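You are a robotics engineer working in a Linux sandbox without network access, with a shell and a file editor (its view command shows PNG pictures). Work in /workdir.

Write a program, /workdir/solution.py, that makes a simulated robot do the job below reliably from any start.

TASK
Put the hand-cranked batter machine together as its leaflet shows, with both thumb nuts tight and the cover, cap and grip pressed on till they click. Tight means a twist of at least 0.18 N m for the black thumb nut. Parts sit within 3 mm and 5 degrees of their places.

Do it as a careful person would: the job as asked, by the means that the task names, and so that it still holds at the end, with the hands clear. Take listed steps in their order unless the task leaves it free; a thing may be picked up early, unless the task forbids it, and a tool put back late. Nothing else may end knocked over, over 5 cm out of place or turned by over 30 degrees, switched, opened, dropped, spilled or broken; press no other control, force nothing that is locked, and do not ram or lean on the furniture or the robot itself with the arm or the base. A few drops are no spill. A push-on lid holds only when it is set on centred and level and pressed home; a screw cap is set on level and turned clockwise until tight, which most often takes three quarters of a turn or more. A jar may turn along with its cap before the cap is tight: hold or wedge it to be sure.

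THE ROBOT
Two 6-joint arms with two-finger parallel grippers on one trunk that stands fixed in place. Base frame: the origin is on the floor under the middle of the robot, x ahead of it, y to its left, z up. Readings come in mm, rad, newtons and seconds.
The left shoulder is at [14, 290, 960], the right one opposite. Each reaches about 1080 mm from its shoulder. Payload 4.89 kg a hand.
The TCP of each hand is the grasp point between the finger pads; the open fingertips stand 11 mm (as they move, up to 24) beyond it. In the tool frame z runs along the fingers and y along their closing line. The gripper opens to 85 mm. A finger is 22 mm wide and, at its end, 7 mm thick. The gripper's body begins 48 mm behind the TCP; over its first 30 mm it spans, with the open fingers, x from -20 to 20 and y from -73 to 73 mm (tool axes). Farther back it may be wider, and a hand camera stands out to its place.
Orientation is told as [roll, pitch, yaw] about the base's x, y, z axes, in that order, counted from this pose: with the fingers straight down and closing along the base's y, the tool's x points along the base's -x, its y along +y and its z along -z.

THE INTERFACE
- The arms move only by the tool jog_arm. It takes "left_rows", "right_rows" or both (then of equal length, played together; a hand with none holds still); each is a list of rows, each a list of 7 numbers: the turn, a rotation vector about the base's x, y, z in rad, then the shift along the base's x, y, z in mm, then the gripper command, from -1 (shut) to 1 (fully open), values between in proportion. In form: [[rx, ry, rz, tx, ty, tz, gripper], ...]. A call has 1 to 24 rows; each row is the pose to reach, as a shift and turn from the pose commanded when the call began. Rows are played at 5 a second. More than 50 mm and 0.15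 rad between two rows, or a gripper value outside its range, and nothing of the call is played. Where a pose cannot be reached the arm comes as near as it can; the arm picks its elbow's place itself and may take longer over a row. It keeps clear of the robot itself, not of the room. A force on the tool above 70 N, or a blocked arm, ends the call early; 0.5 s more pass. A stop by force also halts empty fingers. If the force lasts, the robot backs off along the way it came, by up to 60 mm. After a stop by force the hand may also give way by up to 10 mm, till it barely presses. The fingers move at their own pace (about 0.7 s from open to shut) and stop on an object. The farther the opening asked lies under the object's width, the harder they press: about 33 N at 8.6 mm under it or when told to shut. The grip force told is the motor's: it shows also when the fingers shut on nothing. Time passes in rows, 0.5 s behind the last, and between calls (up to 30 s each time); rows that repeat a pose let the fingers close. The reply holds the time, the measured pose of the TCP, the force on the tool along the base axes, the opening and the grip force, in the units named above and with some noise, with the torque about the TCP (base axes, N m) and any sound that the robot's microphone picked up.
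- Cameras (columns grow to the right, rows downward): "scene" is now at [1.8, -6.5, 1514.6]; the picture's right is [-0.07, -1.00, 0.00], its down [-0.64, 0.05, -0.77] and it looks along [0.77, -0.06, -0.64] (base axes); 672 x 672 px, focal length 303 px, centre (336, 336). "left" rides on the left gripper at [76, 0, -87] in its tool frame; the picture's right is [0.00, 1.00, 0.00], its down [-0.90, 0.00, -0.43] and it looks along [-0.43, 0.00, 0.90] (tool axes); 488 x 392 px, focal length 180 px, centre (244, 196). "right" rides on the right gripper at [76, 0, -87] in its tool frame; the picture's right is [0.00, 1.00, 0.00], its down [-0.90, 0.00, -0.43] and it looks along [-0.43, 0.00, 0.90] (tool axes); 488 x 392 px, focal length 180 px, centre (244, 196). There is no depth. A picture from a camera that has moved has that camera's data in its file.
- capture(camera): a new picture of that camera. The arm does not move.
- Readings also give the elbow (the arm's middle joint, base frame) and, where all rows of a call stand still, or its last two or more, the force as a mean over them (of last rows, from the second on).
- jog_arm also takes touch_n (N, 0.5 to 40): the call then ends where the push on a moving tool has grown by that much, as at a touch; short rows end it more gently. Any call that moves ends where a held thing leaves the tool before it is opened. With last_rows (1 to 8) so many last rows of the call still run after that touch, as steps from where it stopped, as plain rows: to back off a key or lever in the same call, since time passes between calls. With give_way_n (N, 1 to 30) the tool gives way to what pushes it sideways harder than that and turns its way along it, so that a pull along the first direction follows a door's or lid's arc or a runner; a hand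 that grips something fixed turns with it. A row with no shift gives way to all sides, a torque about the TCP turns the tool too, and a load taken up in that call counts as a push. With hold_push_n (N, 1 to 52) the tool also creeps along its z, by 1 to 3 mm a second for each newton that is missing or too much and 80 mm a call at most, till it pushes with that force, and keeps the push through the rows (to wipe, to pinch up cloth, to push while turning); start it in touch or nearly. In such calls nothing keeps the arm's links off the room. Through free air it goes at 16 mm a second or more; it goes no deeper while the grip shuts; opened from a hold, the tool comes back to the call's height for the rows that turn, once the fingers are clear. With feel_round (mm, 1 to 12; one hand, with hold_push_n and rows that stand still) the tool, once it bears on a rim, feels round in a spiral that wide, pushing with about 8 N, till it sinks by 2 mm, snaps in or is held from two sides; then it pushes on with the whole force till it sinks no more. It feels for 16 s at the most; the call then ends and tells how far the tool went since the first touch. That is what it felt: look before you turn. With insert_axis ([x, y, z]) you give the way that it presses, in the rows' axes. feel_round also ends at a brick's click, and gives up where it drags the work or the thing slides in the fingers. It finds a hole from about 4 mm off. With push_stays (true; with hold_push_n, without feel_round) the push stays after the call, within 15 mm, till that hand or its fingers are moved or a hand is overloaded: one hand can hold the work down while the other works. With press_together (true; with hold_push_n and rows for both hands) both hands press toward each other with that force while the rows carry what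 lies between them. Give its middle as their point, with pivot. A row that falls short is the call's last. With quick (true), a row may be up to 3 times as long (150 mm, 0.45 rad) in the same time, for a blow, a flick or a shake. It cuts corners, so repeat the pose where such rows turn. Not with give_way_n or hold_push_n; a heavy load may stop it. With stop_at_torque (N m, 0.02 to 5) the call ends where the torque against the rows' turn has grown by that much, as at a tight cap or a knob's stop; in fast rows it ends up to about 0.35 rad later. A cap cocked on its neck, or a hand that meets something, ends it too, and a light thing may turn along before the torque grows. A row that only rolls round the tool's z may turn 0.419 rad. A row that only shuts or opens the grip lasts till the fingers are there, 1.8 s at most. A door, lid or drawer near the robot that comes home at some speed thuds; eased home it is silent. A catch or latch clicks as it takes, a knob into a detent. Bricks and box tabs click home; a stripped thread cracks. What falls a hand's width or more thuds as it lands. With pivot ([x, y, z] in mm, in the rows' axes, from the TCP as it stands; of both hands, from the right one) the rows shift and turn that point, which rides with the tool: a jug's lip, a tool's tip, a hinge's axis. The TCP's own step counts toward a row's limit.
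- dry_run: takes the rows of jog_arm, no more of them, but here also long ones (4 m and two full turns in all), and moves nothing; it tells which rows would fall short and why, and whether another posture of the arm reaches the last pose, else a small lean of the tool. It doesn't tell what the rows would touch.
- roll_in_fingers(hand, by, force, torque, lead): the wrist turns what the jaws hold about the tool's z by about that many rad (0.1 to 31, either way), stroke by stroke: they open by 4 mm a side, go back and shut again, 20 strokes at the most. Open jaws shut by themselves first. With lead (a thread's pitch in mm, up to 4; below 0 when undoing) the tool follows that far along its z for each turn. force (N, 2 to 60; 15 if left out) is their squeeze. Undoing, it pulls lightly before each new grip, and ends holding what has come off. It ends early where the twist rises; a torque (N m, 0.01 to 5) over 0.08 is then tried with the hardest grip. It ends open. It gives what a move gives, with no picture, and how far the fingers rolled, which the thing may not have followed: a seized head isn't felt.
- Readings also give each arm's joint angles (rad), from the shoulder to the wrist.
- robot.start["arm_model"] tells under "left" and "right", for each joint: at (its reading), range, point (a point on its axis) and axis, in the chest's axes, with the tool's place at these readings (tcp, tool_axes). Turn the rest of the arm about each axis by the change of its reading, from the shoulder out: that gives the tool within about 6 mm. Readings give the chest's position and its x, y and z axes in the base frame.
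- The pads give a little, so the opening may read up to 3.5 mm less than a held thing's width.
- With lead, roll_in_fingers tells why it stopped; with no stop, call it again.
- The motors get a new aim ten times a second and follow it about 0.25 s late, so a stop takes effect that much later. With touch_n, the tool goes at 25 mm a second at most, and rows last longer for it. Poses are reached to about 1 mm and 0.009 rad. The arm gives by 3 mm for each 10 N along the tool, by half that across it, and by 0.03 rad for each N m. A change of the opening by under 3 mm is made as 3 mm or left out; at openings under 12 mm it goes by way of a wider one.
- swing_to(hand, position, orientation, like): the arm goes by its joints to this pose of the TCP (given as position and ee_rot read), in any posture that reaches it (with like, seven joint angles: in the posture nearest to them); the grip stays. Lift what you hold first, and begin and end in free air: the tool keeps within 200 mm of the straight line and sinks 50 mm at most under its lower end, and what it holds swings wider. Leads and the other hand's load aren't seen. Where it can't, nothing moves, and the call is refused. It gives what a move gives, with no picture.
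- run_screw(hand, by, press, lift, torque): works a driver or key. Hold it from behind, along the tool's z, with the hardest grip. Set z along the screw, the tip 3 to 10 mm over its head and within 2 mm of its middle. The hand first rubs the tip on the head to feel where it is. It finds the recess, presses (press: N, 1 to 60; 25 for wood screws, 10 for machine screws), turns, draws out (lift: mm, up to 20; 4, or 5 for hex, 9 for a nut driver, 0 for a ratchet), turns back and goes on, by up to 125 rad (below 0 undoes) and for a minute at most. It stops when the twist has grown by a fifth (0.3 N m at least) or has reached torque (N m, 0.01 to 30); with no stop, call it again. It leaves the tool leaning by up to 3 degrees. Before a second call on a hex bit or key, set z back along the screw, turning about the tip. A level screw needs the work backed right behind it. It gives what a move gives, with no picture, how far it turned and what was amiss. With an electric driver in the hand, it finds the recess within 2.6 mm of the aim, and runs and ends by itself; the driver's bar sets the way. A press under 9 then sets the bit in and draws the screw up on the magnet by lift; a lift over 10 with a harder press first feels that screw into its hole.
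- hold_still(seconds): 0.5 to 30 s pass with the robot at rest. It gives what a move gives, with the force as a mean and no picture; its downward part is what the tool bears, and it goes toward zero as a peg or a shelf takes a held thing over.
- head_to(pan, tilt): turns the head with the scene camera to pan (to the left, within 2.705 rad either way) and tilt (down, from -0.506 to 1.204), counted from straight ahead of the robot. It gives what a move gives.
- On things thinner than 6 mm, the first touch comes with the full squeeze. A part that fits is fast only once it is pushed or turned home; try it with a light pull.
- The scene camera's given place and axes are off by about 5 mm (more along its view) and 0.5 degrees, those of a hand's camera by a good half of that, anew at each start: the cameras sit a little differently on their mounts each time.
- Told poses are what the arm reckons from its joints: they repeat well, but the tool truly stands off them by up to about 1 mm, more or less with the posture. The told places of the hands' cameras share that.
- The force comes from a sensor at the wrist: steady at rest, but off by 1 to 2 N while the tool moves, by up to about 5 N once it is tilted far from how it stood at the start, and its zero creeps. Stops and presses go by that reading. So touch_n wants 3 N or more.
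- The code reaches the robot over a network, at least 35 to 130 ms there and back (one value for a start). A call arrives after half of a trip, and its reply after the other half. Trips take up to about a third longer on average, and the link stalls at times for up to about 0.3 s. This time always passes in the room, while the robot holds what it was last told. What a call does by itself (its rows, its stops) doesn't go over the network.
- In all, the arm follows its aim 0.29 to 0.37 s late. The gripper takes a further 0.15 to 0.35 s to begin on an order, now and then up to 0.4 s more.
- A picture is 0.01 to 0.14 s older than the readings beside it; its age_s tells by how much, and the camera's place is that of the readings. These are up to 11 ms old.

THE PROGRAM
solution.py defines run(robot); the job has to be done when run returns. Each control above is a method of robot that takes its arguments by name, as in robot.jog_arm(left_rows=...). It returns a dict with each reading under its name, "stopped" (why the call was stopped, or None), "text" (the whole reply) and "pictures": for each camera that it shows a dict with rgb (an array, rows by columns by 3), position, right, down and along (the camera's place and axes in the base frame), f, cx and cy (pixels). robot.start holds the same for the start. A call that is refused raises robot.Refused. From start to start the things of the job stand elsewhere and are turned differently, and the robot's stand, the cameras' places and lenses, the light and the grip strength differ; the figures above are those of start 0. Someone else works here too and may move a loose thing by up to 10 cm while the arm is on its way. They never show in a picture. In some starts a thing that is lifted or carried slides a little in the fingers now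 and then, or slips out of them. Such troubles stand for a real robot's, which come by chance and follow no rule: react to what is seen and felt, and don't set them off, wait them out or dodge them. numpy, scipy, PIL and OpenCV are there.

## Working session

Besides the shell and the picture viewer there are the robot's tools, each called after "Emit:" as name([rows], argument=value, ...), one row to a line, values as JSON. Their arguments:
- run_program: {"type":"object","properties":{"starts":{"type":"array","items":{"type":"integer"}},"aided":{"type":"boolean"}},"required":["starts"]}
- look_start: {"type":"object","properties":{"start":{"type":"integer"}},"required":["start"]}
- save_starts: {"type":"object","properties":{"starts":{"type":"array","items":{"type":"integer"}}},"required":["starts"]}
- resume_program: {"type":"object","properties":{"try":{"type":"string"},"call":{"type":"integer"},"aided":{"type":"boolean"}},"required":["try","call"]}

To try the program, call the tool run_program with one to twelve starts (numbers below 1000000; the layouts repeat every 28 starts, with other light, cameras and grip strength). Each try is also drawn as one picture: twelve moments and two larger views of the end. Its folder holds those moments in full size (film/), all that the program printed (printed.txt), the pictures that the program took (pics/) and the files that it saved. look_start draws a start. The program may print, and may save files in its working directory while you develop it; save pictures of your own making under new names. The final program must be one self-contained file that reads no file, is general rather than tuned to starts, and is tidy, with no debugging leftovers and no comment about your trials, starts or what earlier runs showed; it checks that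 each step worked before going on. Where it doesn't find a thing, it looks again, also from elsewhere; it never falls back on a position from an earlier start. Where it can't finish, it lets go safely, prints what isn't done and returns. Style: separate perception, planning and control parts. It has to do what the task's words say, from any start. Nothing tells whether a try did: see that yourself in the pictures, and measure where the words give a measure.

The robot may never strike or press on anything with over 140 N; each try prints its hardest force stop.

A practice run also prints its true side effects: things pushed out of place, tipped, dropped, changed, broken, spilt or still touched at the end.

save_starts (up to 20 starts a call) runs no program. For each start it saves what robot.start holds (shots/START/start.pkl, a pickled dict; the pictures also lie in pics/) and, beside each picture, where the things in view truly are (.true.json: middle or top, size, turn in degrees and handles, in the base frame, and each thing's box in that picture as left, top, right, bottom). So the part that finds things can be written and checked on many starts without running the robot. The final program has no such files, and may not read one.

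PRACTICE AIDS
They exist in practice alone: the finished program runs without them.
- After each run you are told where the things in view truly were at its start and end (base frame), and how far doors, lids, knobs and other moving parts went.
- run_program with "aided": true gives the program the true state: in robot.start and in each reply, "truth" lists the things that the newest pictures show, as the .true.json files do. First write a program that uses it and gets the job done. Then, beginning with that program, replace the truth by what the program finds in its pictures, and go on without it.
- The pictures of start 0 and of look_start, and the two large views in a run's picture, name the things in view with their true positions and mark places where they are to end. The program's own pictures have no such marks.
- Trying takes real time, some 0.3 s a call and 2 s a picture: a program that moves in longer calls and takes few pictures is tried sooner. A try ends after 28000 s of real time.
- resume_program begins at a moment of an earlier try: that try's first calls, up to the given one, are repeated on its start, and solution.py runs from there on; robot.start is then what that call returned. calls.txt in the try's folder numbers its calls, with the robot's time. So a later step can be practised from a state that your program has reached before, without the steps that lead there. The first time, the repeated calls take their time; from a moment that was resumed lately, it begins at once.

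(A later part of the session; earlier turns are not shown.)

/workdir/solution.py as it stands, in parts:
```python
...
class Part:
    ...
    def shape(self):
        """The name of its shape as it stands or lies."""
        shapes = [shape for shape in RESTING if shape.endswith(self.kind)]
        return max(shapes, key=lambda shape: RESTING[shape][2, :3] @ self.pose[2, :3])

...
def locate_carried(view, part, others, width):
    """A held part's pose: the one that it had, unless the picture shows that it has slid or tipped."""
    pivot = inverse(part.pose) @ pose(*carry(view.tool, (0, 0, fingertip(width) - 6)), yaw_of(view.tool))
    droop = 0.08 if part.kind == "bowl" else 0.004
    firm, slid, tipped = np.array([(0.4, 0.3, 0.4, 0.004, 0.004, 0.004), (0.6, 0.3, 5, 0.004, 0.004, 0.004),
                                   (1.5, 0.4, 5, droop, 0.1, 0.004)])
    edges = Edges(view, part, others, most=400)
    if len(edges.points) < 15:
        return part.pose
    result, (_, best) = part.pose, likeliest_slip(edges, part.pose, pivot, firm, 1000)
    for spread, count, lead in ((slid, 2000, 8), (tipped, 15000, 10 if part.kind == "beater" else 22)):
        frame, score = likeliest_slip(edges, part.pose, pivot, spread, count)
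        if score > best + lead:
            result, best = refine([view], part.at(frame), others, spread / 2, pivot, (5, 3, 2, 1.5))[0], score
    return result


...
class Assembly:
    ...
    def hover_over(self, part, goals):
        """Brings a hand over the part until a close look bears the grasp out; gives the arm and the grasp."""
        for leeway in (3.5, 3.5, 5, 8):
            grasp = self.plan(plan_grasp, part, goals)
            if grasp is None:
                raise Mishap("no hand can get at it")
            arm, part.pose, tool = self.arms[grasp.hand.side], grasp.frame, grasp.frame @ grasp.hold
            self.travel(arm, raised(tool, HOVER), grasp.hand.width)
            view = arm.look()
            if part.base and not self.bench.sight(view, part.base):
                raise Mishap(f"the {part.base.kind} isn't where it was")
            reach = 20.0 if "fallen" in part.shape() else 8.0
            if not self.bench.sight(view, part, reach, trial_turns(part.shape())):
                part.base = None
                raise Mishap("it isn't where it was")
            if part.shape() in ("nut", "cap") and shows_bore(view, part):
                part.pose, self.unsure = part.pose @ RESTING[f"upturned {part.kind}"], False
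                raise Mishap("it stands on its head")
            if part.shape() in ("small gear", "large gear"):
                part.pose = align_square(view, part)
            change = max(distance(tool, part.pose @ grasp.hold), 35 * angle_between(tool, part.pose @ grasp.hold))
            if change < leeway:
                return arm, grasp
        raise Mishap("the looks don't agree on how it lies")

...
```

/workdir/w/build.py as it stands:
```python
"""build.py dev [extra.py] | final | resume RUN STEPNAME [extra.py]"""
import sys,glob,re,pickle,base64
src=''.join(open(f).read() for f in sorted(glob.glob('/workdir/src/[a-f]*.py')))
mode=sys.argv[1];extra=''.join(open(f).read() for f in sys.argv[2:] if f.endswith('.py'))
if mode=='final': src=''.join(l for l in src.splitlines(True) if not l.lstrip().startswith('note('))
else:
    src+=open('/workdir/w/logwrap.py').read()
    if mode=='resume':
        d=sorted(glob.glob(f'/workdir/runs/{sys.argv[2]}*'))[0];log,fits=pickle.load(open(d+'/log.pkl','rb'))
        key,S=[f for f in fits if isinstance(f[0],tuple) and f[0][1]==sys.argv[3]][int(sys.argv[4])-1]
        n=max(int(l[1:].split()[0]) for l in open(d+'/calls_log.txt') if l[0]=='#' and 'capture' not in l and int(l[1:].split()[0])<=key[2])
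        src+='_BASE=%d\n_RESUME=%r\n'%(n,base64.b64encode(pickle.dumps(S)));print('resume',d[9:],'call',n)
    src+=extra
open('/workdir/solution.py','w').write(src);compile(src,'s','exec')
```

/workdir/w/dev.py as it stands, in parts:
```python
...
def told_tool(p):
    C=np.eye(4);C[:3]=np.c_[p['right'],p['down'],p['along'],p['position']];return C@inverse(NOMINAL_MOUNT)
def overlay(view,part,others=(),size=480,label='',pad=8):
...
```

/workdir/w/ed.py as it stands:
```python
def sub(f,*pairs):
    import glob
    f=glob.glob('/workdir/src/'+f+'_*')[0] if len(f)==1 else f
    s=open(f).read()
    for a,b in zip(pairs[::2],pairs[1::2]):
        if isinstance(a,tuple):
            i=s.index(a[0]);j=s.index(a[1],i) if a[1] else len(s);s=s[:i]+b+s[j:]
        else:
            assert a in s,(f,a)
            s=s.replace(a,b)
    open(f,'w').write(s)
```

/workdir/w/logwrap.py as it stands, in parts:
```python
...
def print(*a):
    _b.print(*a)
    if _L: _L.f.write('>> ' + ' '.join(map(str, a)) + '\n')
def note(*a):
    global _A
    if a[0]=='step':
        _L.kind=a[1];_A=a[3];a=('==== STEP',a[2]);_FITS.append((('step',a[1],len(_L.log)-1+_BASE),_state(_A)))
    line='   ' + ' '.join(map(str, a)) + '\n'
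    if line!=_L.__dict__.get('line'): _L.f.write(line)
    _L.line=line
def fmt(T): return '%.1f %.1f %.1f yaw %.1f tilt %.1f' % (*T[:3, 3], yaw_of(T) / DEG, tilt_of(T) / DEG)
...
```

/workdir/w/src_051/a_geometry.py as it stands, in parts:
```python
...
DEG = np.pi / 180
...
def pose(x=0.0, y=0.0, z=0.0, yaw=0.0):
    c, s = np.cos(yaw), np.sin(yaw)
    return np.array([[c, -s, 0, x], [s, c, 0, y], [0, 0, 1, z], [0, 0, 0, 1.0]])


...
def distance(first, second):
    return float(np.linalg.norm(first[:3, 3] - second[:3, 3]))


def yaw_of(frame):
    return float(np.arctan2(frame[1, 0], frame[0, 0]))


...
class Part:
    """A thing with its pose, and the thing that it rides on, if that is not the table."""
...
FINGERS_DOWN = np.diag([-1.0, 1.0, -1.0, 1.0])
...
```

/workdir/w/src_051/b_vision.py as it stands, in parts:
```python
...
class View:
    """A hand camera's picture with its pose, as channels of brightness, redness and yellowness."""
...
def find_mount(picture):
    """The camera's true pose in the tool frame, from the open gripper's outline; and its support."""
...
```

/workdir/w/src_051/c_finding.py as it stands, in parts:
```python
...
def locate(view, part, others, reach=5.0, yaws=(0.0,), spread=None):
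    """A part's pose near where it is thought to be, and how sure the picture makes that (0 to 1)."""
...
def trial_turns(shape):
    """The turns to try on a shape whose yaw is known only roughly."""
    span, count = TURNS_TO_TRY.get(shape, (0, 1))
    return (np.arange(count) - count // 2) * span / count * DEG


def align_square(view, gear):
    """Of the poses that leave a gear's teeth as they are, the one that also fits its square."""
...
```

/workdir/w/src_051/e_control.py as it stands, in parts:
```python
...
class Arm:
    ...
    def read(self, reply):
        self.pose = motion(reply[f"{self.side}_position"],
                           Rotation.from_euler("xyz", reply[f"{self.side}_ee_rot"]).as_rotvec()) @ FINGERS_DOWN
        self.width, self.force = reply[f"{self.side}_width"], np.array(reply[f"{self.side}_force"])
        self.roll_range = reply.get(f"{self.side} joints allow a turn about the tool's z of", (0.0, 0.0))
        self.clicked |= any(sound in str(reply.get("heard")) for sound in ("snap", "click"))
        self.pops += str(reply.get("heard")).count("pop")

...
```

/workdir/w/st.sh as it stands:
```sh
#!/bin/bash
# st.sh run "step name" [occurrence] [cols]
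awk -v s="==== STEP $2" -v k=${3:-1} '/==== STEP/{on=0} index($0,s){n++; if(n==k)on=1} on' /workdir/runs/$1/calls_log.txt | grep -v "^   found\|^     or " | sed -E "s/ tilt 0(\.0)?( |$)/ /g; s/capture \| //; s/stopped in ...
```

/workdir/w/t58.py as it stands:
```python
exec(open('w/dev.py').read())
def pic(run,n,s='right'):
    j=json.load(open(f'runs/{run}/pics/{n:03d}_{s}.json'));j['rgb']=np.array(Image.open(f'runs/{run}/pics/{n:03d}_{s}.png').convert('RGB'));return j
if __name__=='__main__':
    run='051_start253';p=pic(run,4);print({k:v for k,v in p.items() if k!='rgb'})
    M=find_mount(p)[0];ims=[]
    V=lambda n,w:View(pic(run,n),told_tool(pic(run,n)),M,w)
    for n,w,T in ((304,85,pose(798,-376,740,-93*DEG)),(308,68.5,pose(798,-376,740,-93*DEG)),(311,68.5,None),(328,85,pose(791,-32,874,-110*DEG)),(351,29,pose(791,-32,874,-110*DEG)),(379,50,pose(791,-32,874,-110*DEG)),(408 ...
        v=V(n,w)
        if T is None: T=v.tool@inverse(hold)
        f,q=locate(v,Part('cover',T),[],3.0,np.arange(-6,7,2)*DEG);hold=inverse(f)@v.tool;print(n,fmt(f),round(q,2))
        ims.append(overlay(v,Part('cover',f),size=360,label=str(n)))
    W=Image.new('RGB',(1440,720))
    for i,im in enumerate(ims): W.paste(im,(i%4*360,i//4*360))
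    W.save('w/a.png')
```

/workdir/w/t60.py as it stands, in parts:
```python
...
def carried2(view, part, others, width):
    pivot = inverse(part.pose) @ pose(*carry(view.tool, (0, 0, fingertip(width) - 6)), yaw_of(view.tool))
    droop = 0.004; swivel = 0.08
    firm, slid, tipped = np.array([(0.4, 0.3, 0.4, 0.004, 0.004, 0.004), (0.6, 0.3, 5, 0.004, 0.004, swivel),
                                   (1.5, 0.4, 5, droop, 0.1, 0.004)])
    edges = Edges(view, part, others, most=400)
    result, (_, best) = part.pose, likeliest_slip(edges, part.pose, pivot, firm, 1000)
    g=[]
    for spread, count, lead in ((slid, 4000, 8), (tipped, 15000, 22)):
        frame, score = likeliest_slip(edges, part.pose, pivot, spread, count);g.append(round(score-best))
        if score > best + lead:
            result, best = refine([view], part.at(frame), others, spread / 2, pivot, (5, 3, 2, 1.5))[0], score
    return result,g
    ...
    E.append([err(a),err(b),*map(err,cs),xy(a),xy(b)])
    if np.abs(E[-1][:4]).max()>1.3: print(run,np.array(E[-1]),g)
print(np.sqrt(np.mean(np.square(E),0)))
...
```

```bash
cd /workdir && python - <<'E'
exec(open('w/ed.py').read())
sub('w/t60.py','(1.5, 0.4, 5, droop, 0.1, 0.004)','(1.5, 0.4, 5, droop, 0.1, swivel)','np.array(E[-1]),g)','np.array(E[-1]),g,t,fmt(T),fmt(b))','(slid, 4000, 8)','(slid, 3000, 8)')
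E
python w/t60.py; bash w/st.sh 046_start314 cover 2 200 | grep -E "plan|carried|gap|>>|TRUE" | tail -12;  bash w/st.sh 046_start314 cover 1 200 | grep -E "plan|carried|gap|>>|TRUE" | head
```

```text
046_start314 [-7.6   0.12 -0.81 -4.06  1.5   2.51] [40, 63] [787.0, -60.0, 941.0, -98.0, 6.0] 788.53 -61.32 950.03 yaw -89.91 tilt 0.55 788.55 -61.97 944.44 yaw -98.12 tilt 2.77
046_start314 [-8.46 -1.63 -1.37 -1.5   0.49  1.46] [4, 47] [789.0, -64.0, 943.0, -98.0, 3.0] 789.48 -64.12 945.15 yaw -89.54 tilt 0.00 789.83 -65.21 945.33 yaw -96.37 tilt 2.55
[1.56 0.39 0.39 0.67 0.81 0.93]
830.29 10.28 950.43 yaw -109.80 tilt 0.24 830.71 10.34 949.25 yaw -106.34 tilt 0.38 [34, -1]
#419 TRUE 967,-193 z740 yaw -81 
#421 TRUE 967,-193 z740 yaw -81 
#426 TRUE 967,-193 z740 yaw -81 
#428 TRUE 967,-193 z740 yaw -81 
>> cover: no hand can get at it
 plan cover ('right', 56) 957.9 -241.8 775.1 yaw -90.8 tilt 15.0 room 10 cost 15.2 set 762.6 -47.5 909.1 yaw -89.7 tilt 15.0
#415 TRUE 967,-193 z740 yaw -81 
>> cover: no hand can get at it
```

```bash
cd /workdir && python - <<'E'
exec(open('w/ed.py').read())
sub('c','''unless the picture shows that it has slid or tipped."""''','''unless the picture shows that it has slid, turned or tipped."""''',
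'''    droop = 0.08 if part.kind == "bowl" else 0.004
''','''    droop, swivel = (0.08 if part.kind == kind else 0.004 for kind in ("bowl", "cover"))
''','(0.6, 0.3, 5, 0.004, 0.004, 0.004)','(0.6, 0.3, 5, 0.004, 0.004, swivel)','(1.5, 0.4, 5, droop, 0.1, 0.004)','(1.5, 0.4, 5, droop, 0.1, swivel)','(slid, 2000, 8)','(slid, 3000, 8)')
E
python w/build.py final && awk 'length>120' solution.py; grep -c "note(\|fmt(" solution.py; diff solution.py w/solution_051.py; md5sum solution.py; cp solution.py w/solution_052.py; cp -r src w/src_052
```

```text
0
855c855
<     """A held part's pose: the one that it had, unless the picture shows that it has slid, turned or tipped."""
---
>     """A held part's pose: the one that it had, unless the picture shows that it has slid or tipped."""
857,859c857,859
<     droop, swivel = (0.08 if part.kind == kind else 0.004 for kind in ("bowl", "cover"))
<     firm, slid, tipped = np.array([(0.4, 0.3, 0.4, 0.004, 0.004, 0.004), (0.6, 0.3, 5, 0.004, 0.004, swivel),
<                                    (1.5, 0.4, 5, droop, 0.1, swivel)])
---
>     droop = 0.08 if part.kind == "bowl" else 0.004
>     firm, slid, tipped = np.array([(0.4, 0.3, 0.4, 0.004, 0.004, 0.004), (0.6, 0.3, 5, 0.004, 0.004, 0.004),
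>                                    (1.5, 0.4, 5, droop, 0.1, 0.004)])
864c864
<     for spread, count, lead in ((slid, 3000, 8), (tipped, 15000, 10 if part.kind == "beater" else 22)):
---
>     for spread, count, lead in ((slid, 2000, 8), (tipped, 15000, 10 if part.kind == "beater" else 22)):
6ff0e184427d369ccf7d702ea1d71e20  solution.py
```

Emit:
run_program(starts=[260,261,262,263,264,265,266,267,268,269,270,281])

```text
start 260: the program ran to its end; ended at 689 s after 341 calls; force stops 0; side effects: none; picture: runs/052_start260/film.png
truly, at the start (base frame, mm): batter machine stand middle [805.0, -35.0, 813.0], turned -100.0 degrees; enamel batter bowl middle [685.0, 239.0, 786.0], turned -82.0 degrees; gear bridge middle [910.0, 274.0, 762.0], turned -95.0 degrees; paddle beater middle [944.0, -313.0, 809.0], turned -70.0 degrees; small gear middle [631.0, -216.0, 746.0], turned -62.0 degrees; paddle beater middle [972.0, -389.0, 809.0], turned -70.0 degrees; small gear middle [705.0, -225.0, 746.0], turned -73.0 degrees; large gear middle [636.0, -297.0, 764.0], turned -70.0 degrees; crank arm middle [620.0, 76.0, 755.0], turned -89.0 degrees; black thumb nut middle [672.0, -4.0, 748.0], turned -74.0 degrees; black thumb nut middle [652.0, -53.0, 748.0], turned -101.0 degrees; gear cover middle [775.0, -358.0, 754.0], turned -100.0 degrees; red hub cap middle [851.0, -248.0, 747.0], turned -108.0 degrees; wooden crank grip middle [636.0, -161.0, 758.0], turned -112.0 degrees
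truly, at the end (base frame, mm): batter machine stand middle [805.0, -35.0, 813.0], turned -100.0 degrees; enamel batter bowl middle [804.0, -34.0, 802.0], turned -59.0 degrees; gear bridge middle [806.0, -35.0, 874.0], turned -100.0 degrees; paddle beater middle [813.0, 5.0, 839.0], turned -100.0 degrees; small gear middle [800.0, -76.0, 883.0], turned -100.0 degrees; paddle beater middle [800.0, -75.0, 839.0], turned -100.0 degrees; small gear middle [813.0, 5.0, 883.0], turned 80.0 degrees; large gear middle [806.0, -36.0, 899.0], turned -100.0 degrees; crank arm middle [801.0, -62.0, 918.0], turned -100.0 degrees; black thumb nut middle [823.0, 67.0, 882.0], turned -129.0 degrees; black thumb nut middle [787.0, -137.0, 882.0], turned -144.0 degrees; gear cover middle [806.0, -35.0, 888.0], turned -100.0 degrees; red hub cap middle [806.0, -36.0, 922.0], turned -117.0 degrees; wooden crank grip middle [796.0, -90.0, 930.0], turned -108.0 degrees
The batter machine is together.

start 261: the program ran to its end; ended at 810 s after 373 calls; force stops 0; side effects: none; picture: runs/052_start261/film.png
truly, at the start (base frame, mm): batter machine stand middle [791.0, -33.0, 813.0], turned -81.0 degrees; enamel batter bowl middle [715.0, 231.0, 786.0], turned -89.0 degrees; gear bridge middle [880.0, 265.0, 762.0], turned -94.0 degrees; paddle beater middle [902.0, -335.0, 809.0], turned -62.0 degrees; small gear middle [680.0, -239.0, 746.0], turned -70.0 degrees; paddle beater middle [940.0, -407.0, 809.0], turned -62.0 degrees; small gear middle [757.0, -202.0, 746.0], turned -82.0 degrees; large gear middle [652.0, -332.0, 764.0], turned -115.0 degrees; crank arm middle [667.0, 76.0, 755.0], turned -101.0 degrees; black thumb nut middle [649.0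, -12.0, 748.0], turned -88.0 degrees; black thumb nut middle [660.0, -65.0, 748.0], turned -72.0 degrees; gear cover middle [757.0, -352.0, 754.0], turned -78.0 degrees; red hub cap middle [805.0, -233.0, 747.0], turned -127.0 degrees; wooden crank grip middle [654.0, -120.0, 758.0], turned -91.0 degrees; drying rest middle [880.0, 265.0, 746.0], turned -94.0 degrees; beater holder middle [921.0, -371.0, 792.0], turned -62.0 degrees
truly, at the end (base frame, mm): batter machine stand middle [790.0, -33.0, 813.0], turned -81.0 degrees; enamel batter bowl middle [791.0, -34.0, 802.0], turned -140.0 degrees; gear bridge middle [791.0, -34.0, 874.0], turned -81.0 degrees; paddle beater middle [784.0, 7.0, 839.0], turned -81.0 degrees; small gear middle [784.0, 7.0, 883.0], turned 99.0 degrees; paddle beater middle [797.0, -74.0, 839.0], turned -81.0 degrees; small gear middle [798.0, -74.0, 883.0], turned -79.0 degrees; large gear middle [791.0, -34.0, 899.0], turned -81.0 degrees; crank arm middle [795.0, -61.0, 918.0], turned -81.0 degrees; black thumb nut middle [774.0, 70.0, 882.0], turned -79.0 degrees; black thumb nut middle [806.0, -136.0, 882.0], turned -124.0 degrees; gear cover middle [791.0, -34.0, 888.0], turned -81.0 degrees; red hub cap middle [791.0, -35.0, 922.0], turned -58.0 degrees; wooden crank grip middle [799.0, -89.0, 930.0], turned -82.0 degrees
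left small gear: it isn't where it was
The batter machine is together.

start 262: the program ran to its end; ended at 836 s after 378 calls; force stops 0; side effects: none; picture: runs/052_start262/film.png
truly, at the start (base frame, mm): batter machine stand middle [823.0, -25.0, 813.0], turned -95.0 degrees; enamel batter bowl middle [740.0, 216.0, 786.0], turned -84.0 degrees; gear bridge middle [905.0, 260.0, 762.0], turned -88.0 degrees; paddle beater middle [956.0, -325.0, 809.0], turned -73.0 degrees; small gear middle [704.0, -100.0, 746.0], turned -103.0 degrees; paddle beater middle [980.0, -403.0, 809.0], turned -73.0 degrees; small gear middle [659.0, -233.0, 746.0], turned -97.0 degrees; large gear middle [648.0, -319.0, 764.0], turned -109.0 degrees; crank arm middle [703.0, 68.0, 755.0], turned -69.0 degrees; black thumb nut middle [700.0, -33.0, 748.0], turned -70.0 degrees; black thumb nut middle [613.0, 7.0, 748.0], turned -77.0 degrees; gear cover middle [798.0, -344.0, 754.0], turned -75.0 degrees; wooden crank grip middle [653.0, -77.0, 758.0], turned -84.0 degrees; samovar urn middle [786.0, -695.0, 796.0], turned -90.0 degrees; beater holder middle [968.0, -364.0, 792.0], turned -73.0 degrees; vent ring middle [670.0, -770.0, 752.0], turned -90.0 degrees
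truly, at the end (base frame, mm): batter machine stand middle [822.0, -25.0, 813.0], turned -96.0 degrees; enamel batter bowl middle [822.0, -24.0, 802.0], turned -55.0 degrees; gear bridge middle [822.0, -24.0, 874.0], turned -96.0 degrees; paddle beater middle [827.0, 16.0, 839.0], turned -97.0 degrees; small gear middle [827.0, 17.0, 883.0], turned 83.0 degrees; paddle beater middle [819.0, -65.0, 839.0], turned -96.0 degrees; small gear middle [819.0, -65.0, 883.0], turned -96.0 degrees; large gear middle [822.0, -25.0, 899.0], turned -96.0 degrees; crank arm middle [819.0, -51.0, 918.0], turned -97.0 degrees; black thumb nut middle [833.0, 79.0, 882.0], turned -91.0 degrees; black thumb nut middle [812.0, -128.0, 882.0], turned -85.0 degrees; gear cover middle [822.0, -24.0, 888.0], turned -96.0 degrees; red hub cap middle [822.0, -25.0, 922.0], turned -39.0 degrees; wooden crank grip middle [816.0, -80.0, 930.0], turned -75.0 degrees
large gear: the looks don't agree on how it lies
The batter machine is together.

start 263: the program ran to its end; ended at 788 s after 362 calls; force stops 0; side effects: none; picture: runs/052_start263/film.png
truly, at the start (base frame, mm): batter machine stand middle [782.0, -22.0, 813.0], turned -89.0 degrees; enamel batter bowl middle [699.0, 274.0, 786.0], turned -77.0 degrees; gear bridge middle [926.0, 110.0, 762.0], turned -82.0 degrees; paddle beater middle [922.0, -321.0, 809.0], turned -62.0 degrees; small gear middle [634.0, -210.0, 746.0], turned -87.0 degrees; paddle beater middle [960.0, -392.0, 809.0], turned -62.0 degrees; small gear middle [742.0, -185.0, 746.0], turned -84.0 degrees; large gear middle [654.0, -319.0, 764.0], turned -120.0 degrees; crank arm middle [659.0, 68.0, 755.0], turned -111.0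 degrees; black thumb nut middle [652.0, -9.0, 748.0], turned -121.0 degrees; black thumb nut middle [667.0, -69.0, 748.0], turned -97.0 degrees; gear cover middle [760.0, -334.0, 754.0], turned -85.0 degrees; red hub cap middle [913.0, -122.0, 747.0], turned -110.0 degrees; wooden crank grip middle [684.0, -215.0, 758.0], turned -114.0 degrees
truly, at the end (base frame, mm): batter machine stand middle [782.0, -22.0, 813.0], turned -89.0 degrees; enamel batter bowl middle [782.0, -23.0, 802.0], turned -123.0 degrees; gear bridge middle [781.0, -22.0, 874.0], turned -89.0 degrees; paddle beater middle [781.0, 19.0, 839.0], turned -90.0 degrees; small gear middle [782.0, -63.0, 883.0], turned -89.0 degrees; paddle beater middle [782.0, -63.0, 839.0], turned -89.0 degrees; small gear middle [781.0, 19.0, 883.0], turned 90.0 degrees; large gear middle [781.0, -22.0, 899.0], turned -90.0 degrees; crank arm middle [781.0, -49.0, 918.0], turned -90.0 degrees; black thumb nut middle [781.0, 82.0, 882.0], turned -120.0 degrees; black thumb nut middle [783.0, -126.0, 882.0], turned -108.0 degrees; gear cover middle [781.0, -22.0, 888.0], turned -89.0 degrees; red hub cap middle [781.0, -23.0, 922.0], turned -140.0 degrees; wooden crank grip middle [781.0, -78.0, 930.0], turned -115.0 degrees
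cover: it isn't where it was
The batter machine is together.

start 264: the program ran to its end; ended at 789 s after 369 calls; force stops 0; side effects: none; picture: runs/052_start264/film.png
truly, at the start (base frame, mm): batter machine stand middle [760.0, 12.0, 813.0], turned -88.0 degrees; enamel batter bowl middle [713.0, 273.0, 786.0], turned -109.0 degrees; gear bridge middle [905.0, 159.0, 762.0], turned -101.0 degrees; paddle beater middle [922.0, -293.0, 809.0], turned -86.0 degrees; small gear middle [629.0, -199.0, 746.0], turned -82.0 degrees; paddle beater middle [928.0, -374.0, 809.0], turned -86.0 degrees; small gear middle [704.0, -179.0, 746.0], turned -59.0 degrees; large gear middle [650.0, -283.0, 764.0], turned -102.0 degrees; crank arm middle [642.0, 101.0, 755.0], turned -85.0 degrees; black thumb nut middle [652.0, 24.0, 748.0], turned -100.0 degrees; black thumb nut middle [762.0, -155.0, 748.0], turned -89.0 degrees; gear cover middle [801.0, -364.0, 754.0], turned -73.0 degrees; red hub cap middle [882.0, -225.0, 747.0], turned -118.0 degrees; wooden crank grip middle [746.0, -235.0, 758.0], turned -64.0 degrees
truly, at the end (base frame, mm): batter machine stand middle [760.0, 12.0, 813.0], turned -88.0 degrees; enamel batter bowl middle [760.0, 10.0, 802.0], turned -136.0 degrees; gear bridge middle [760.0, 11.0, 874.0], turned -88.0 degrees; paddle beater middle [759.0, 51.0, 839.0], turned -89.0 degrees; small gear middle [762.0, -30.0, 883.0], turned -88.0 degrees; paddle beater middle [762.0, -30.0, 839.0], turned -89.0 degrees; small gear middle [759.0, 52.0, 883.0], turned 92.0 degrees; large gear middle [760.0, 11.0, 899.0], turned -89.0 degrees; crank arm middle [760.0, -16.0, 918.0], turned -89.0 degrees; black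 thumb nut middle [757.0, 116.0, 882.0], turned -115.0 degrees; black thumb nut middle [763.0, -92.0, 882.0], turned -134.0 degrees; gear cover middle [760.0, 11.0, 888.0], turned -88.0 degrees; red hub cap middle [760.0, 10.0, 922.0], turned -42.0 degrees; wooden crank grip middle [761.0, -45.0, 930.0], turned -61.0 degrees
right beater: it slipped out of the fingers
The batter machine is together.

start 265: the program ran to its end; ended at 1015 s after 472 calls; force stops 0; side effects: none; picture: runs/052_start265/film.png
truly, at the start (base frame, mm): batter machine stand middle [757.0, -2.0, 813.0], turned -91.0 degrees; enamel batter bowl middle [705.0, 251.0, 786.0], turned -95.0 degrees; gear bridge middle [918.0, 135.0, 762.0], turned -83.0 degrees; paddle beater middle [905.0, -229.0, 809.0], turned -71.0 degrees; small gear middle [611.0, -206.0, 746.0], turned -90.0 degrees; paddle beater middle [930.0, -306.0, 809.0], turned -71.0 degrees; small gear middle [771.0, -164.0, 746.0], turned -101.0 degrees; large gear middle [667.0, -287.0, 764.0], turned -92.0 degrees; crank arm middle [603.0, 11.0, 755.0], turned -89.0 degrees; black thumb nut middle [654.0, 97.0, 748.0], turned -105.0 degrees; black thumb nut middle [715.0, -173.0, 748.0], turned -88.0 degrees; gear cover middle [795.0, -318.0, 754.0], turned -89.0 degrees; wooden crank grip middle [658.0, -123.0, 758.0], turned -88.0 degrees; beater holder middle [917.0, -268.0, 792.0], turned -71.0 degrees
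truly, at the end (base frame, mm): batter machine stand middle [757.0, -2.0, 813.0], turned -91.0 degrees; enamel batter bowl middle [757.0, -3.0, 802.0], turned -130.0 degrees; gear bridge middle [758.0, -3.0, 874.0], turned -91.0 degrees; paddle beater middle [758.0, 38.0, 839.0], turned -91.0 degrees; small gear middle [756.0, -44.0, 883.0], turned -91.0 degrees; paddle beater middle [756.0, -43.0, 839.0], turned -91.0 degrees; small gear middle [758.0, 38.0, 883.0], turned 89.0 degrees; large gear middle [757.0, -3.0, 899.0], turned -91.0 degrees; crank arm middle [756.0, -30.0, 918.0], turned -91.0 degrees; black thumb nut middle [759.0, 102.0, 882.0], turned -137.0 degrees; black thumb nut middle [755.0, -106.0, 882.0], turned -150.0 degrees; gear cover middle [758.0, -3.0, 888.0], turned -91.0 degrees; red hub cap middle [757.0, -4.0, 922.0], turned -148.0 degrees; wooden crank grip middle [756.0, -59.0, 930.0], turned -89.0 degrees
right thumb nut: it slipped out of the fingers
right thumb nut: it stands on its head
left beater: it slipped out of the fingers
left beater: it slipped out of the fingers
left beater: it slipped out of the fingers
The batter machine is together.

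start 266: the program ran to its end; ended at 714 s after 343 calls; force stops 0; side effects: none; picture: runs/052_start266/film.png
truly, at the start (base frame, mm): batter machine stand middle [765.0, -41.0, 813.0], turned -95.0 degrees; enamel batter bowl middle [694.0, 276.0, 786.0], turned -87.0 degrees; gear bridge middle [893.0, 223.0, 762.0], turned -94.0 degrees; paddle beater middle [941.0, -339.0, 809.0], turned -121.0 degrees; small gear middle [647.0, -186.0, 746.0], turned -96.0 degrees; paddle beater middle [899.0, -409.0, 809.0], turned -121.0 degrees; small gear middle [709.0, -221.0, 746.0], turned -89.0 degrees; large gear middle [683.0, -313.0, 764.0], turned -101.0 degrees; crank arm middle [649.0, 96.0, 755.0], turned -88.0 degrees; black thumb nut middle [639.0, 2.0, 748.0], turned -99.0 degrees; black thumb nut middle [623.0, -70.0, 748.0], turned -73.0 degrees; gear cover middle [779.0, -376.0, 754.0], turned -98.0 degrees; red hub cap middle [876.0, -234.0, 747.0], turned -72.0 degrees; wooden crank grip middle [652.0, -130.0, 758.0], turned -83.0 degrees; beater holder middle [920.0, -374.0, 792.0], turned -121.0 degrees; samovar urn middle [786.0, -695.0, 796.0], turned -90.0 degrees
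truly, at the end (base frame, mm): batter machine stand middle [765.0, -41.0, 813.0], turned -95.0 degrees; enamel batter bowl middle [765.0, -42.0, 802.0], turned -136.0 degrees; gear bridge middle [765.0, -42.0, 874.0], turned -95.0 degrees; paddle beater middle [769.0, -2.0, 839.0], turned -95.0 degrees; small gear middle [770.0, -1.0, 883.0], turned 85.0 degrees; paddle beater middle [763.0, -82.0, 839.0], turned -95.0 degrees; small gear middle [763.0, -82.0, 883.0], turned -95.0 degrees; large gear middle [765.0, -42.0, 899.0], turned -95.0 degrees; crank arm middle [762.0, -68.0, 918.0], turned -95.0 degrees; black thumb nut middle [774.0, 62.0, 882.0], turned -87.0 degrees; black thumb nut middle [756.0, -145.0, 882.0], turned -62.0 degrees; gear cover middle [765.0, -42.0, 888.0], turned -94.0 degrees; red hub cap middle [765.0, -42.0, 922.0], turned -136.0 degrees; wooden crank grip middle [760.0, -97.0, 930.0], turned -73.0 degrees
The batter machine is together.

start 267: the program ran to its end; ended at 731 s after 347 calls; force stops 0; side effects: none; picture: runs/052_start267/film.png
truly, at the start (base frame, mm): batter machine stand middle [806.0, -49.0, 813.0], turned -93.0 degrees; enamel batter bowl middle [701.0, 259.0, 786.0], turned -102.0 degrees; gear bridge middle [883.0, 249.0, 762.0], turned -77.0 degrees; paddle beater middle [883.0, -261.0, 809.0], turned -70.0 degrees; small gear middle [623.0, -244.0, 746.0], turned -69.0 degrees; paddle beater middle [910.0, -338.0, 809.0], turned -70.0 degrees; small gear middle [707.0, -253.0, 746.0], turned -86.0 degrees; large gear middle [642.0, -312.0, 764.0], turned -91.0 degrees; crank arm middle [633.0, 107.0, 755.0], turned -94.0 degrees; black thumb nut middle [654.0, 25.0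, 748.0], turned -98.0 degrees; black thumb nut middle [698.0, -21.0, 748.0], turned -90.0 degrees; gear cover middle [775.0, -330.0, 754.0], turned -90.0 degrees; red hub cap middle [694.0, -131.0, 747.0], turned -82.0 degrees; wooden crank grip middle [635.0, -188.0, 758.0], turned -124.0 degrees; beater holder middle [896.0, -300.0, 792.0], turned -70.0 degrees; drying rest middle [883.0, 249.0, 746.0], turned -77.0 degrees
truly, at the end (base frame, mm): batter machine stand middle [806.0, -49.0, 813.0], turned -93.0 degrees; enamel batter bowl middle [806.0, -49.0, 802.0], turned -180.0 degrees; gear bridge middle [806.0, -49.0, 874.0], turned -93.0 degrees; paddle beater middle [808.0, -8.0, 839.0], turned -93.0 degrees; small gear middle [805.0, -90.0, 883.0], turned -93.0 degrees; small gear middle [809.0, -8.0, 883.0], turned 87.0 degrees; large gear middle [806.0, -49.0, 899.0], turned -93.0 degrees; crank arm middle [804.0, -75.0, 918.0], turned -93.0 degrees; black thumb nut middle [800.0, -152.0, 882.0], turned -86.0 degrees; black thumb nut middle [812.0, 55.0, 882.0], turned -108.0 degrees; gear cover middle [806.0, -49.0, 888.0], turned -93.0 degrees; red hub cap middle [806.0, -49.0, 922.0], turned -69.0 degrees; wooden crank grip middle [803.0, -104.0, 930.0], turned -125.0 degrees
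The batter machine is together.

start 268: the program ran to its end; ended at 702 s after 340 calls; force stops 0; side effects: none; picture: runs/052_start268/film.png
truly, at the start (base frame, mm): batter machine stand middle [758.0, -9.0, 813.0], turned -85.0 degrees; enamel batter bowl middle [705.0, 244.0, 786.0], turned -79.0 degrees; gear bridge middle [912.0, 182.0, 762.0], turned -100.0 degrees; paddle beater middle [885.0, -338.0, 809.0], turned -95.0 degrees; small gear middle [628.0, -210.0, 746.0], turned -66.0 degrees; paddle beater middle [878.0, -419.0, 809.0], turned -95.0 degrees; small gear middle [691.0, -169.0, 746.0], turned -91.0 degrees; large gear middle [685.0, -324.0, 764.0], turned -69.0 degrees; crank arm middle [612.0, 77.0, 755.0], turned -100.0 degrees; black thumb nut middle [649.0, -9.0, 748.0], turned -97.0 degrees; black thumb nut middle [746.0, -185.0, 748.0], turned -56.0 degrees; gear cover middle [778.0, -344.0, 754.0], turned -90.0 degrees; wooden crank grip middle [732.0, -239.0, 758.0], turned -74.0 degrees; beater holder middle [881.0, -378.0, 792.0], turned -95.0 degrees; samovar urn middle [786.0, -695.0, 796.0], turned -90.0 degrees; vent ring middle [670.0, -770.0, 752.0], turned -90.0 degrees
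truly, at the end (base frame, mm): batter machine stand middle [758.0, -9.0, 813.0], turned -85.0 degrees; enamel batter bowl middle [758.0, -8.0, 802.0], turned -103.0 degrees; gear bridge middle [757.0, -9.0, 874.0], turned -84.0 degrees; paddle beater middle [753.0, 32.0, 839.0], turned -85.0 degrees; small gear middle [762.0, -50.0, 883.0], turned -84.0 degrees; paddle beater middle [762.0, -49.0, 839.0], turned -85.0 degrees; small gear middle [753.0, 32.0, 883.0], turned 95.0 degrees; large gear middle [757.0, -9.0, 899.0], turned -84.0 degrees; crank arm middle [760.0, -35.0, 918.0], turned -84.0 degrees; black thumb nut middle [748.0, 95.0, 882.0], turned -106.0 degrees; black thumb nut middle [767.0, -112.0, 882.0], turned -80.0 degrees; gear cover middle [757.0, -9.0, 888.0], turned -84.0 degrees; red hub cap middle [757.0, -9.0, 922.0], turned -77.0 degrees; wooden crank grip middle [763.0, -64.0, 930.0], turned -68.0 degrees; beater holder middle [881.0, -378.0, 792.0], turned -95.0 degrees
The batter machine is together.

start 269: the program ran to its end; ended at 727 s after 345 calls; force stops 0; side effects: none; picture: runs/052_start269/film.png
truly, at the start (base frame, mm): batter machine stand middle [744.0, -46.0, 813.0], turned -88.0 degrees; enamel batter bowl middle [717.0, 241.0, 786.0], turned -97.0 degrees; gear bridge middle [898.0, 267.0, 762.0], turned -71.0 degrees; paddle beater middle [892.0, -345.0, 809.0], turned -55.0 degrees; small gear middle [631.0, -194.0, 746.0], turned -97.0 degrees; paddle beater middle [938.0, -411.0, 809.0], turned -55.0 degrees; small gear middle [861.0, -194.0, 746.0], turned -84.0 degrees; large gear middle [665.0, -309.0, 764.0], turned -104.0 degrees; crank arm middle [617.0, 77.0, 755.0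], turned -92.0 degrees; black thumb nut middle [636.0, -5.0, 748.0], turned -93.0 degrees; black thumb nut middle [631.0, -55.0, 748.0], turned -79.0 degrees; gear cover middle [770.0, -336.0, 754.0], turned -100.0 degrees; red hub cap middle [858.0, -137.0, 747.0], turned -121.0 degrees; wooden crank grip middle [621.0, -122.0, 758.0], turned -79.0 degrees
truly, at the end (base frame, mm): batter machine stand middle [744.0, -46.0, 813.0], turned -88.0 degrees; enamel batter bowl middle [745.0, -46.0, 802.0], turned -127.0 degrees; gear bridge middle [745.0, -46.0, 874.0], turned -88.0 degrees; paddle beater middle [744.0, -6.0, 839.0], turned -87.0 degrees; small gear middle [744.0, -5.0, 883.0], turned 93.0 degrees; paddle beater middle [746.0, -87.0, 839.0], turned -88.0 degrees; small gear middle [746.0, -88.0, 883.0], turned -86.0 degrees; large gear middle [745.0, -47.0, 899.0], turned -91.0 degrees; crank arm middle [745.0, -73.0, 918.0], turned -90.0 degrees; black thumb nut middle [741.0, 58.0, 882.0], turned -74.0 degrees; black thumb nut middle [748.0, -149.0, 882.0], turned -105.0 degrees; gear cover middle [745.0, -46.0, 888.0], turned -87.0 degrees; red hub cap middle [745.0, -47.0, 922.0], turned 150.0 degrees; wooden crank grip middle [745.0, -102.0, 930.0], turned -61.0 degrees
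The batter machine is together.

start 270: the program ran to its end; ended at 780 s after 363 calls; force stops 0; side effects: none; picture: runs/052_start270/film.png
truly, at the start (base frame, mm): batter machine stand middle [760.0, -31.0, 813.0], turned -93.0 degrees; enamel batter bowl middle [722.0, 261.0, 786.0], turned -80.0 degrees; gear bridge middle [882.0, 241.0, 762.0], turned -84.0 degrees; paddle beater middle [946.0, -297.0, 809.0], turned -96.0 degrees; small gear middle [640.0, -201.0, 746.0], turned -75.0 degrees; paddle beater middle [938.0, -377.0, 809.0], turned -96.0 degrees; small gear middle [704.0, -189.0, 746.0], turned -87.0 degrees; large gear middle [655.0, -299.0, 764.0], turned -79.0 degrees; crank arm middle [638.0, 93.0, 755.0], turned -91.0 degrees; black thumb nut middle [639.0, 3.0, 748.0], turned -97.0 degrees; black thumb nut middle [625.0, -64.0, 748.0], turned -112.0 degrees; gear cover middle [781.0, -315.0, 754.0], turned -121.0 degrees; wooden crank grip middle [647.0, -145.0, 758.0], turned -108.0 degrees; drying rest middle [882.0, 241.0, 746.0], turned -84.0 degrees
truly, at the end (base frame, mm): batter machine stand middle [760.0, -31.0, 813.0], turned -93.0 degrees; enamel batter bowl middle [761.0, -31.0, 802.0], turned -129.0 degrees; gear bridge middle [761.0, -32.0, 874.0], turned -93.0 degrees; paddle beater middle [763.0, 9.0, 839.0], turned -93.0 degrees; small gear middle [759.0, -73.0, 883.0], turned -93.0 degrees; paddle beater middle [759.0, -72.0, 839.0], turned -93.0 degrees; small gear middle [762.0, 9.0, 883.0], turned 87.0 degrees; large gear middle [761.0, -32.0, 899.0], turned -94.0 degrees; crank arm middle [759.0, -59.0, 918.0], turned -94.0 degrees; black thumb nut middle [766.0, 73.0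, 882.0], turned -91.0 degrees; black thumb nut middle [755.0, -135.0, 882.0], turned -84.0 degrees; gear cover middle [761.0, -32.0, 888.0], turned -93.0 degrees; red hub cap middle [761.0, -33.0, 922.0], turned -74.0 degrees; wooden crank grip middle [757.0, -88.0, 930.0], turned -111.0 degrees
bowl: it slipped out of the fingers
The batter machine is together.

start 281: the program ran to its end; ended at 708 s after 344 calls; force stops 0; side effects: none; picture: runs/052_start281/film.png
truly, at the start (base frame, mm): batter machine stand middle [790.0, -32.0, 813.0], turned -110.0 degrees; enamel batter bowl middle [738.0, 290.0, 786.0], turned -77.0 degrees; gear bridge middle [908.0, 252.0, 762.0], turned -88.0 degrees; paddle beater middle [936.0, -300.0, 809.0], turned -112.0 degrees; small gear middle [624.0, -194.0, 746.0], turned -70.0 degrees; paddle beater middle [906.0, -375.0, 809.0], turned -112.0 degrees; small gear middle [688.0, -209.0, 746.0], turned -89.0 degrees; large gear middle [667.0, -301.0, 764.0], turned -107.0 degrees; crank arm middle [639.0, 118.0, 755.0], turned -88.0 degrees; black thumb nut middle [649.0, 20.0, 748.0], turned -91.0 degrees; black thumb nut middle [650.0, -47.0, 748.0], turned -107.0 degrees; gear cover middle [798.0, -376.0, 754.0], turned -93.0 degrees; wooden crank grip middle [646.0, -124.0, 758.0], turned -82.0 degrees; beater holder middle [921.0, -338.0, 792.0], turned -112.0 degrees; samovar urn middle [786.0, -695.0, 796.0], turned -90.0 degrees; vent ring middle [670.0, -770.0, 752.0], turned -90.0 degrees
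truly, at the end (base frame, mm): batter machine stand middle [790.0, -32.0, 813.0], turned -110.0 degrees; enamel batter bowl middle [791.0, -33.0, 802.0], turned -129.0 degrees; gear bridge middle [790.0, -32.0, 874.0], turned -110.0 degrees; paddle beater middle [805.0, 6.0, 839.0], turned -110.0 degrees; small gear middle [776.0, -72.0, 883.0], turned -109.0 degrees; paddle beater middle [776.0, -71.0, 839.0], turned -109.0 degrees; small gear middle [805.0, 6.0, 883.0], turned 71.0 degrees; large gear middle [790.0, -32.0, 899.0], turned -110.0 degrees; crank arm middle [781.0, -57.0, 918.0], turned -110.0 degrees; black thumb nut middle [825.0, 66.0, 882.0], turned -67.0 degrees; black thumb nut middle [755.0, -130.0, 882.0], turned -148.0 degrees; gear cover middle [790.0, -32.0, 888.0], turned -109.0 degrees; red hub cap middle [790.0, -33.0, 922.0], turned -76.0 degrees; wooden crank grip middle [771.0, -84.0, 930.0], turned -87.0 degrees
The batter machine is together.
```

```bash
cd /workdir && ls runs/052_start262/pics | grep png | tr '\n' ' ' | sed 's/_right.png//g;s/_left.png/L/g'; echo; ls runs/052_start267/pics | grep png | tr '\n' ' ' | sed 's/_right.png//g;s/_left.png/L/g'; ls runs/052_start267/film; cat > w/t61.py <<'E'
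__name__='x';exec(open('w/t58.py').read())
run='052_start262';M=max((find_mount(pic(run,int(f[-13:-10]))) for f in sorted(glob.glob(f'runs/{run}/pics/*_right.png'))[1:3]),key=lambda m:m[1])[0];ims=[]
T=pose(648,-319,740,-109*DEG)
for f in sorted(glob.glob(f'runs/{run}/pics/*_right.png')):
    n=int(f[-13:-10]);p=pic(run,n);t=told_tool(p)
    if distance(t,T)<130:
        v=View(p,t,M,34 if t[2,3]>820 else 10);fr,q=locate(v,Part('large gear',T),[],8.0,trial_turns('large gear'));g=align_square(v,Part('large gear',fr))
        print(n,'tool',fmt(t@FINGERS_DOWN),'|',fmt(fr),round(q,2),'->',round(yaw_of(g)/DEG,1));ims.append(overlay(v,Part('large gear',fr),size=240,label=str(n)))
W=Image.new('RGB',(1200,480))
for i,im in enumerate(ims[:10]): W.paste(im,(i%5*240,i//5*240))
W.save('w/a.png')
E
python w/t61.py
```

```text
000L 000 000_scene.png 004 006 010L 013L 018L 023L 028L 033L 036L 041L 046L 051L 059L 062L 067L 072L 076L 120L 126 130 133 174 178 182 186 193 196 200 204 208 214 218 222 227L 232L 236L 242L 245L 249 251 255 258 262 266 270 272 274 276 280 282 288L 290L 293 298 300 302 306 309 313 317 321 325 328 345 349 353 356 363 366 370 374 377 396 400 404 407 423 
000L 000 000_scene.png 004 006 010L 013L 018L 023L 027L 033L 036L 042L 046L 051L 059L 062L 067L 072L 076L 119L 125 129 132 175 179 183 187 193 196 201 205 208 215 218 222 224 229 233 237 240 245 247 251 254 258 262 266 268 272 275 280 283 287 291 294 311 315 319 323 327 330 334 338 341 360 364 369 372 389 00_0s.png
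01_39s.png
02_62s.png
03_87s.png
04_129s.png
05_163s.png
06_204s.png
07_280s.png
08_377s.png
09_474s.png
10_590s.png
11_731s.png
square -9.4
249 tool 659.51 -231.69 810.80 yaw 14.24 tilt 0.29 | 647.73 -318.24 740.00 yaw -108.67 tilt 0.00 0.62 -> -28.7
square -12.8
251 tool 658.26 -231.68 810.82 yaw 13.25 tilt 0.00 | 647.63 -318.27 740.00 yaw -108.54 tilt 0.00 0.62 -> -28.5
square -11.1
255 tool 657.85 -231.77 766.33 yaw 13.23 tilt 0.37 | 647.50 -318.42 740.00 yaw -108.64 tilt 0.00 0.47 -> -28.6
square -5.1
270 tool 648.02 -318.43 840.17 yaw -8.88 tilt 0.52 | 647.47 -318.23 740.00 yaw -108.71 tilt 0.00 0.59 -> -28.7
square -5.8
272 tool 645.02 -317.87 842.03 yaw -19.02 tilt 9.95 | 647.73 -318.23 740.00 yaw -108.87 tilt 0.00 0.6 -> -28.9
square -4.4
274 tool 647.45 -318.62 840.63 yaw -28.83 tilt 0.00 | 647.19 -318.33 740.00 yaw -108.76 tilt 0.00 0.59 -> -108.8
square -6.3
276 tool 644.81 -317.48 842.13 yaw -18.89 tilt 9.85 | 647.32 -318.26 740.00 yaw -108.70 tilt 0.00 0.62 -> -28.7
square 0.2
293 tool 724.73 -317.82 809.74 yaw -0.12 tilt 0.34 | 647.68 -318.45 740.00 yaw -108.60 tilt 0.00 0.82 -> -108.6
square -4.9
298 tool 647.42 -319.03 840.31 yaw -8.64 tilt 0.00 | 647.38 -318.26 740.00 yaw -108.72 tilt 0.00 0.58 -> -108.7
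square -9.1
300 tool 644.75 -317.53 842.13 yaw -18.89 tilt 10.13 | 647.43 -318.24 740.00 yaw -108.59 tilt 0.00 0.64 -> -28.6
square -8.3
302 tool 647.76 -318.19 840.42 yaw -28.73 tilt 0.00 | 647.44 -318.29 740.00 yaw -108.80 tilt 0.00 0.59 -> -28.8
square 1.3
306 tool 647.23 -318.23 794.60 yaw -28.71 tilt 0.50 | 647.87 -318.44 740.00 yaw -119.28 tilt 0.00 0.58 -> -119.3
```

View /workdir/w/a.png

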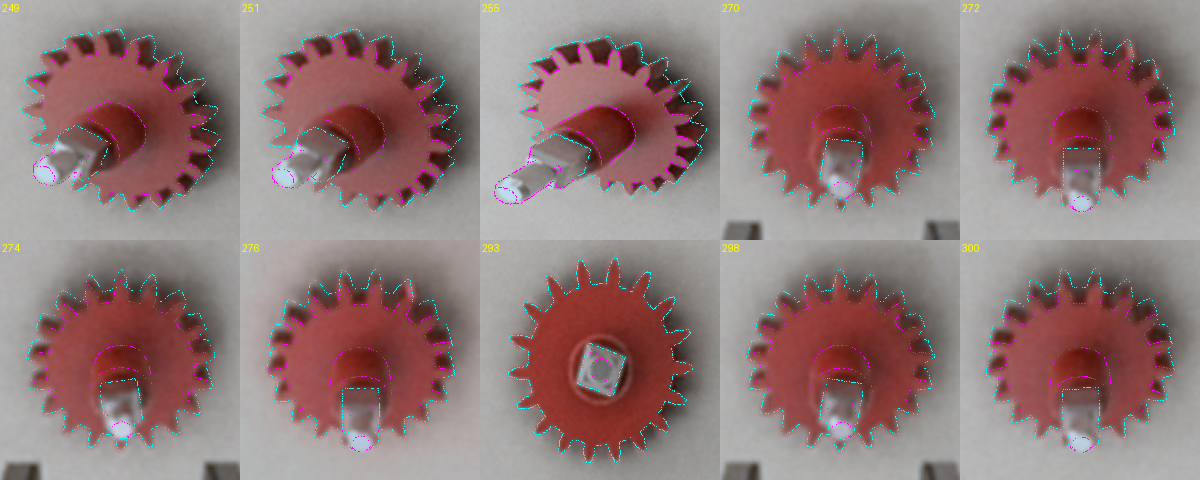

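```bash
cd /workdir && python - <<'E'
exec(open('w/ed.py').read())
sub('f','''        for leeway in (3.5, 3.5, 5, 8):
''','''        for look, leeway in enumerate((3.5, 3.5, 5, 8)):
''','''            if part.shape() in ("small gear", "large gear"):
''','''            if look < 2 and part.shape() in ("small gear", "large gear"):      # it is read again once gripped
''')
from PIL import Image
W=Image.new('RGB',(1464,392))
for i,n in enumerate((224,254,389)): W.paste(Image.open(f'runs/052_start267/pics/{n}_right.png').convert('RGB'),(488*i,0))
W.save('w/a.png')
E
python w/build.py final && awk 'length>120' solution.py; grep -c "note(\|fmt(" solution.py; grep -n -i "open(\|truth\|pickle\|trial\b\|debug\|start [0-9]" solution.py; grep -n "#" solution.py | grep -v "====" | cut -c1-170; md5sum solution.py; cp solution.py w/solution_053.py; cp -r src w/src_053
```

```text
0
16:# Geometry: poses, and the shapes of the parts and of the hand
175:# Each shape stands on z = 0, but for the beater, which hangs from the underside of its collar.
217:# The poses in which parts come to rest: upright, fallen over with the top towards x, or on their heads.
316:# Perception: pictures, the hand cameras' mounts, and shapes fitted to the edges seen
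319:# How each surface differs from the table in brightness (where that is sure), redness and yellowness.
324:# Each colour's brightness, with redness and yellowness as shares of it; and how far these may stray.
333:# Straight edges in the outline of one half of the open gripper: both ends, in the tool frame.
619:# Perception: finding the things on the table and keeping track of them
622:# What each thing is spotted by: the height and colour of its widest face, and that face's period.
631:DISCS = {"small gear": 13.0, "large gear": 27.0, "fallen large gear": 24.0}     # spotted as discs of this radius
634:# For shapes whose yaw is spotted only roughly: the span of the turns to try in degrees, and how many.
639:# Red (1) and green (-1) spots of the leaflet's print: across the sheet, and up it.
883:    if shape in CRANK_EDGES:    # a bare, slim bar: its own shadow and the rims of other things look much like it
1049:# Planning: the steps, the grasps, and the ways over the things on the table
1079:    entry: float            # the height over its place at which it meets its seat
1080:    rest: float = 0.0       # the height at which it rests until it is screwed or pressed home
1081:    stand_off: float = 0.0  # the share of the camera's way to the seat that the hand goes for a look
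1082:    slack: float = 1.8      # how far above its rest it may stop and yet be in
1083:    feel: float = 4.0       # how widely it may feel round without dragging its seat along
1094:    width: float            # between the fingers
1095:    tips: tuple             # where the fingers end, in the frame of its shape
1096:    yaws: tuple = (0,)      # of the hand on the part, in degrees; each also turned by half a turn
1097:    leans: tuple = (0,)     # in degrees; each either way
1098:    flare: float = 0.0      # of the wall between the fingers, in degrees
1099:    spare: bool = False     # it only serves to get the part out of a tight place, to a free one
1114:# The surest pinch comes first.
1281:            if in_reach[-1] and in_reach == sorted(in_reach):      # it may start out of bounds, but never leaves them
1409:# Control: one arm's moves
1420:    GIVE = np.array([0.15, 0.15, 0.45])     # mm for each newton
1558:# The job
1564:PRESSED = {"cover": 36.0, "cap": 0.0, "grip": 0.0}      # with the fingers this far apart
1574:        self.unsure = False         # of where the loose things are
1575:        self.dragged = False        # the meshed gears may have been turned
1637:            if look < 2 and part.shape() in ("small gear", "large gear"):      # it is read again once gripped
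0bc13f6abb33aaa386937e82cc6e9eff  solution.py
```

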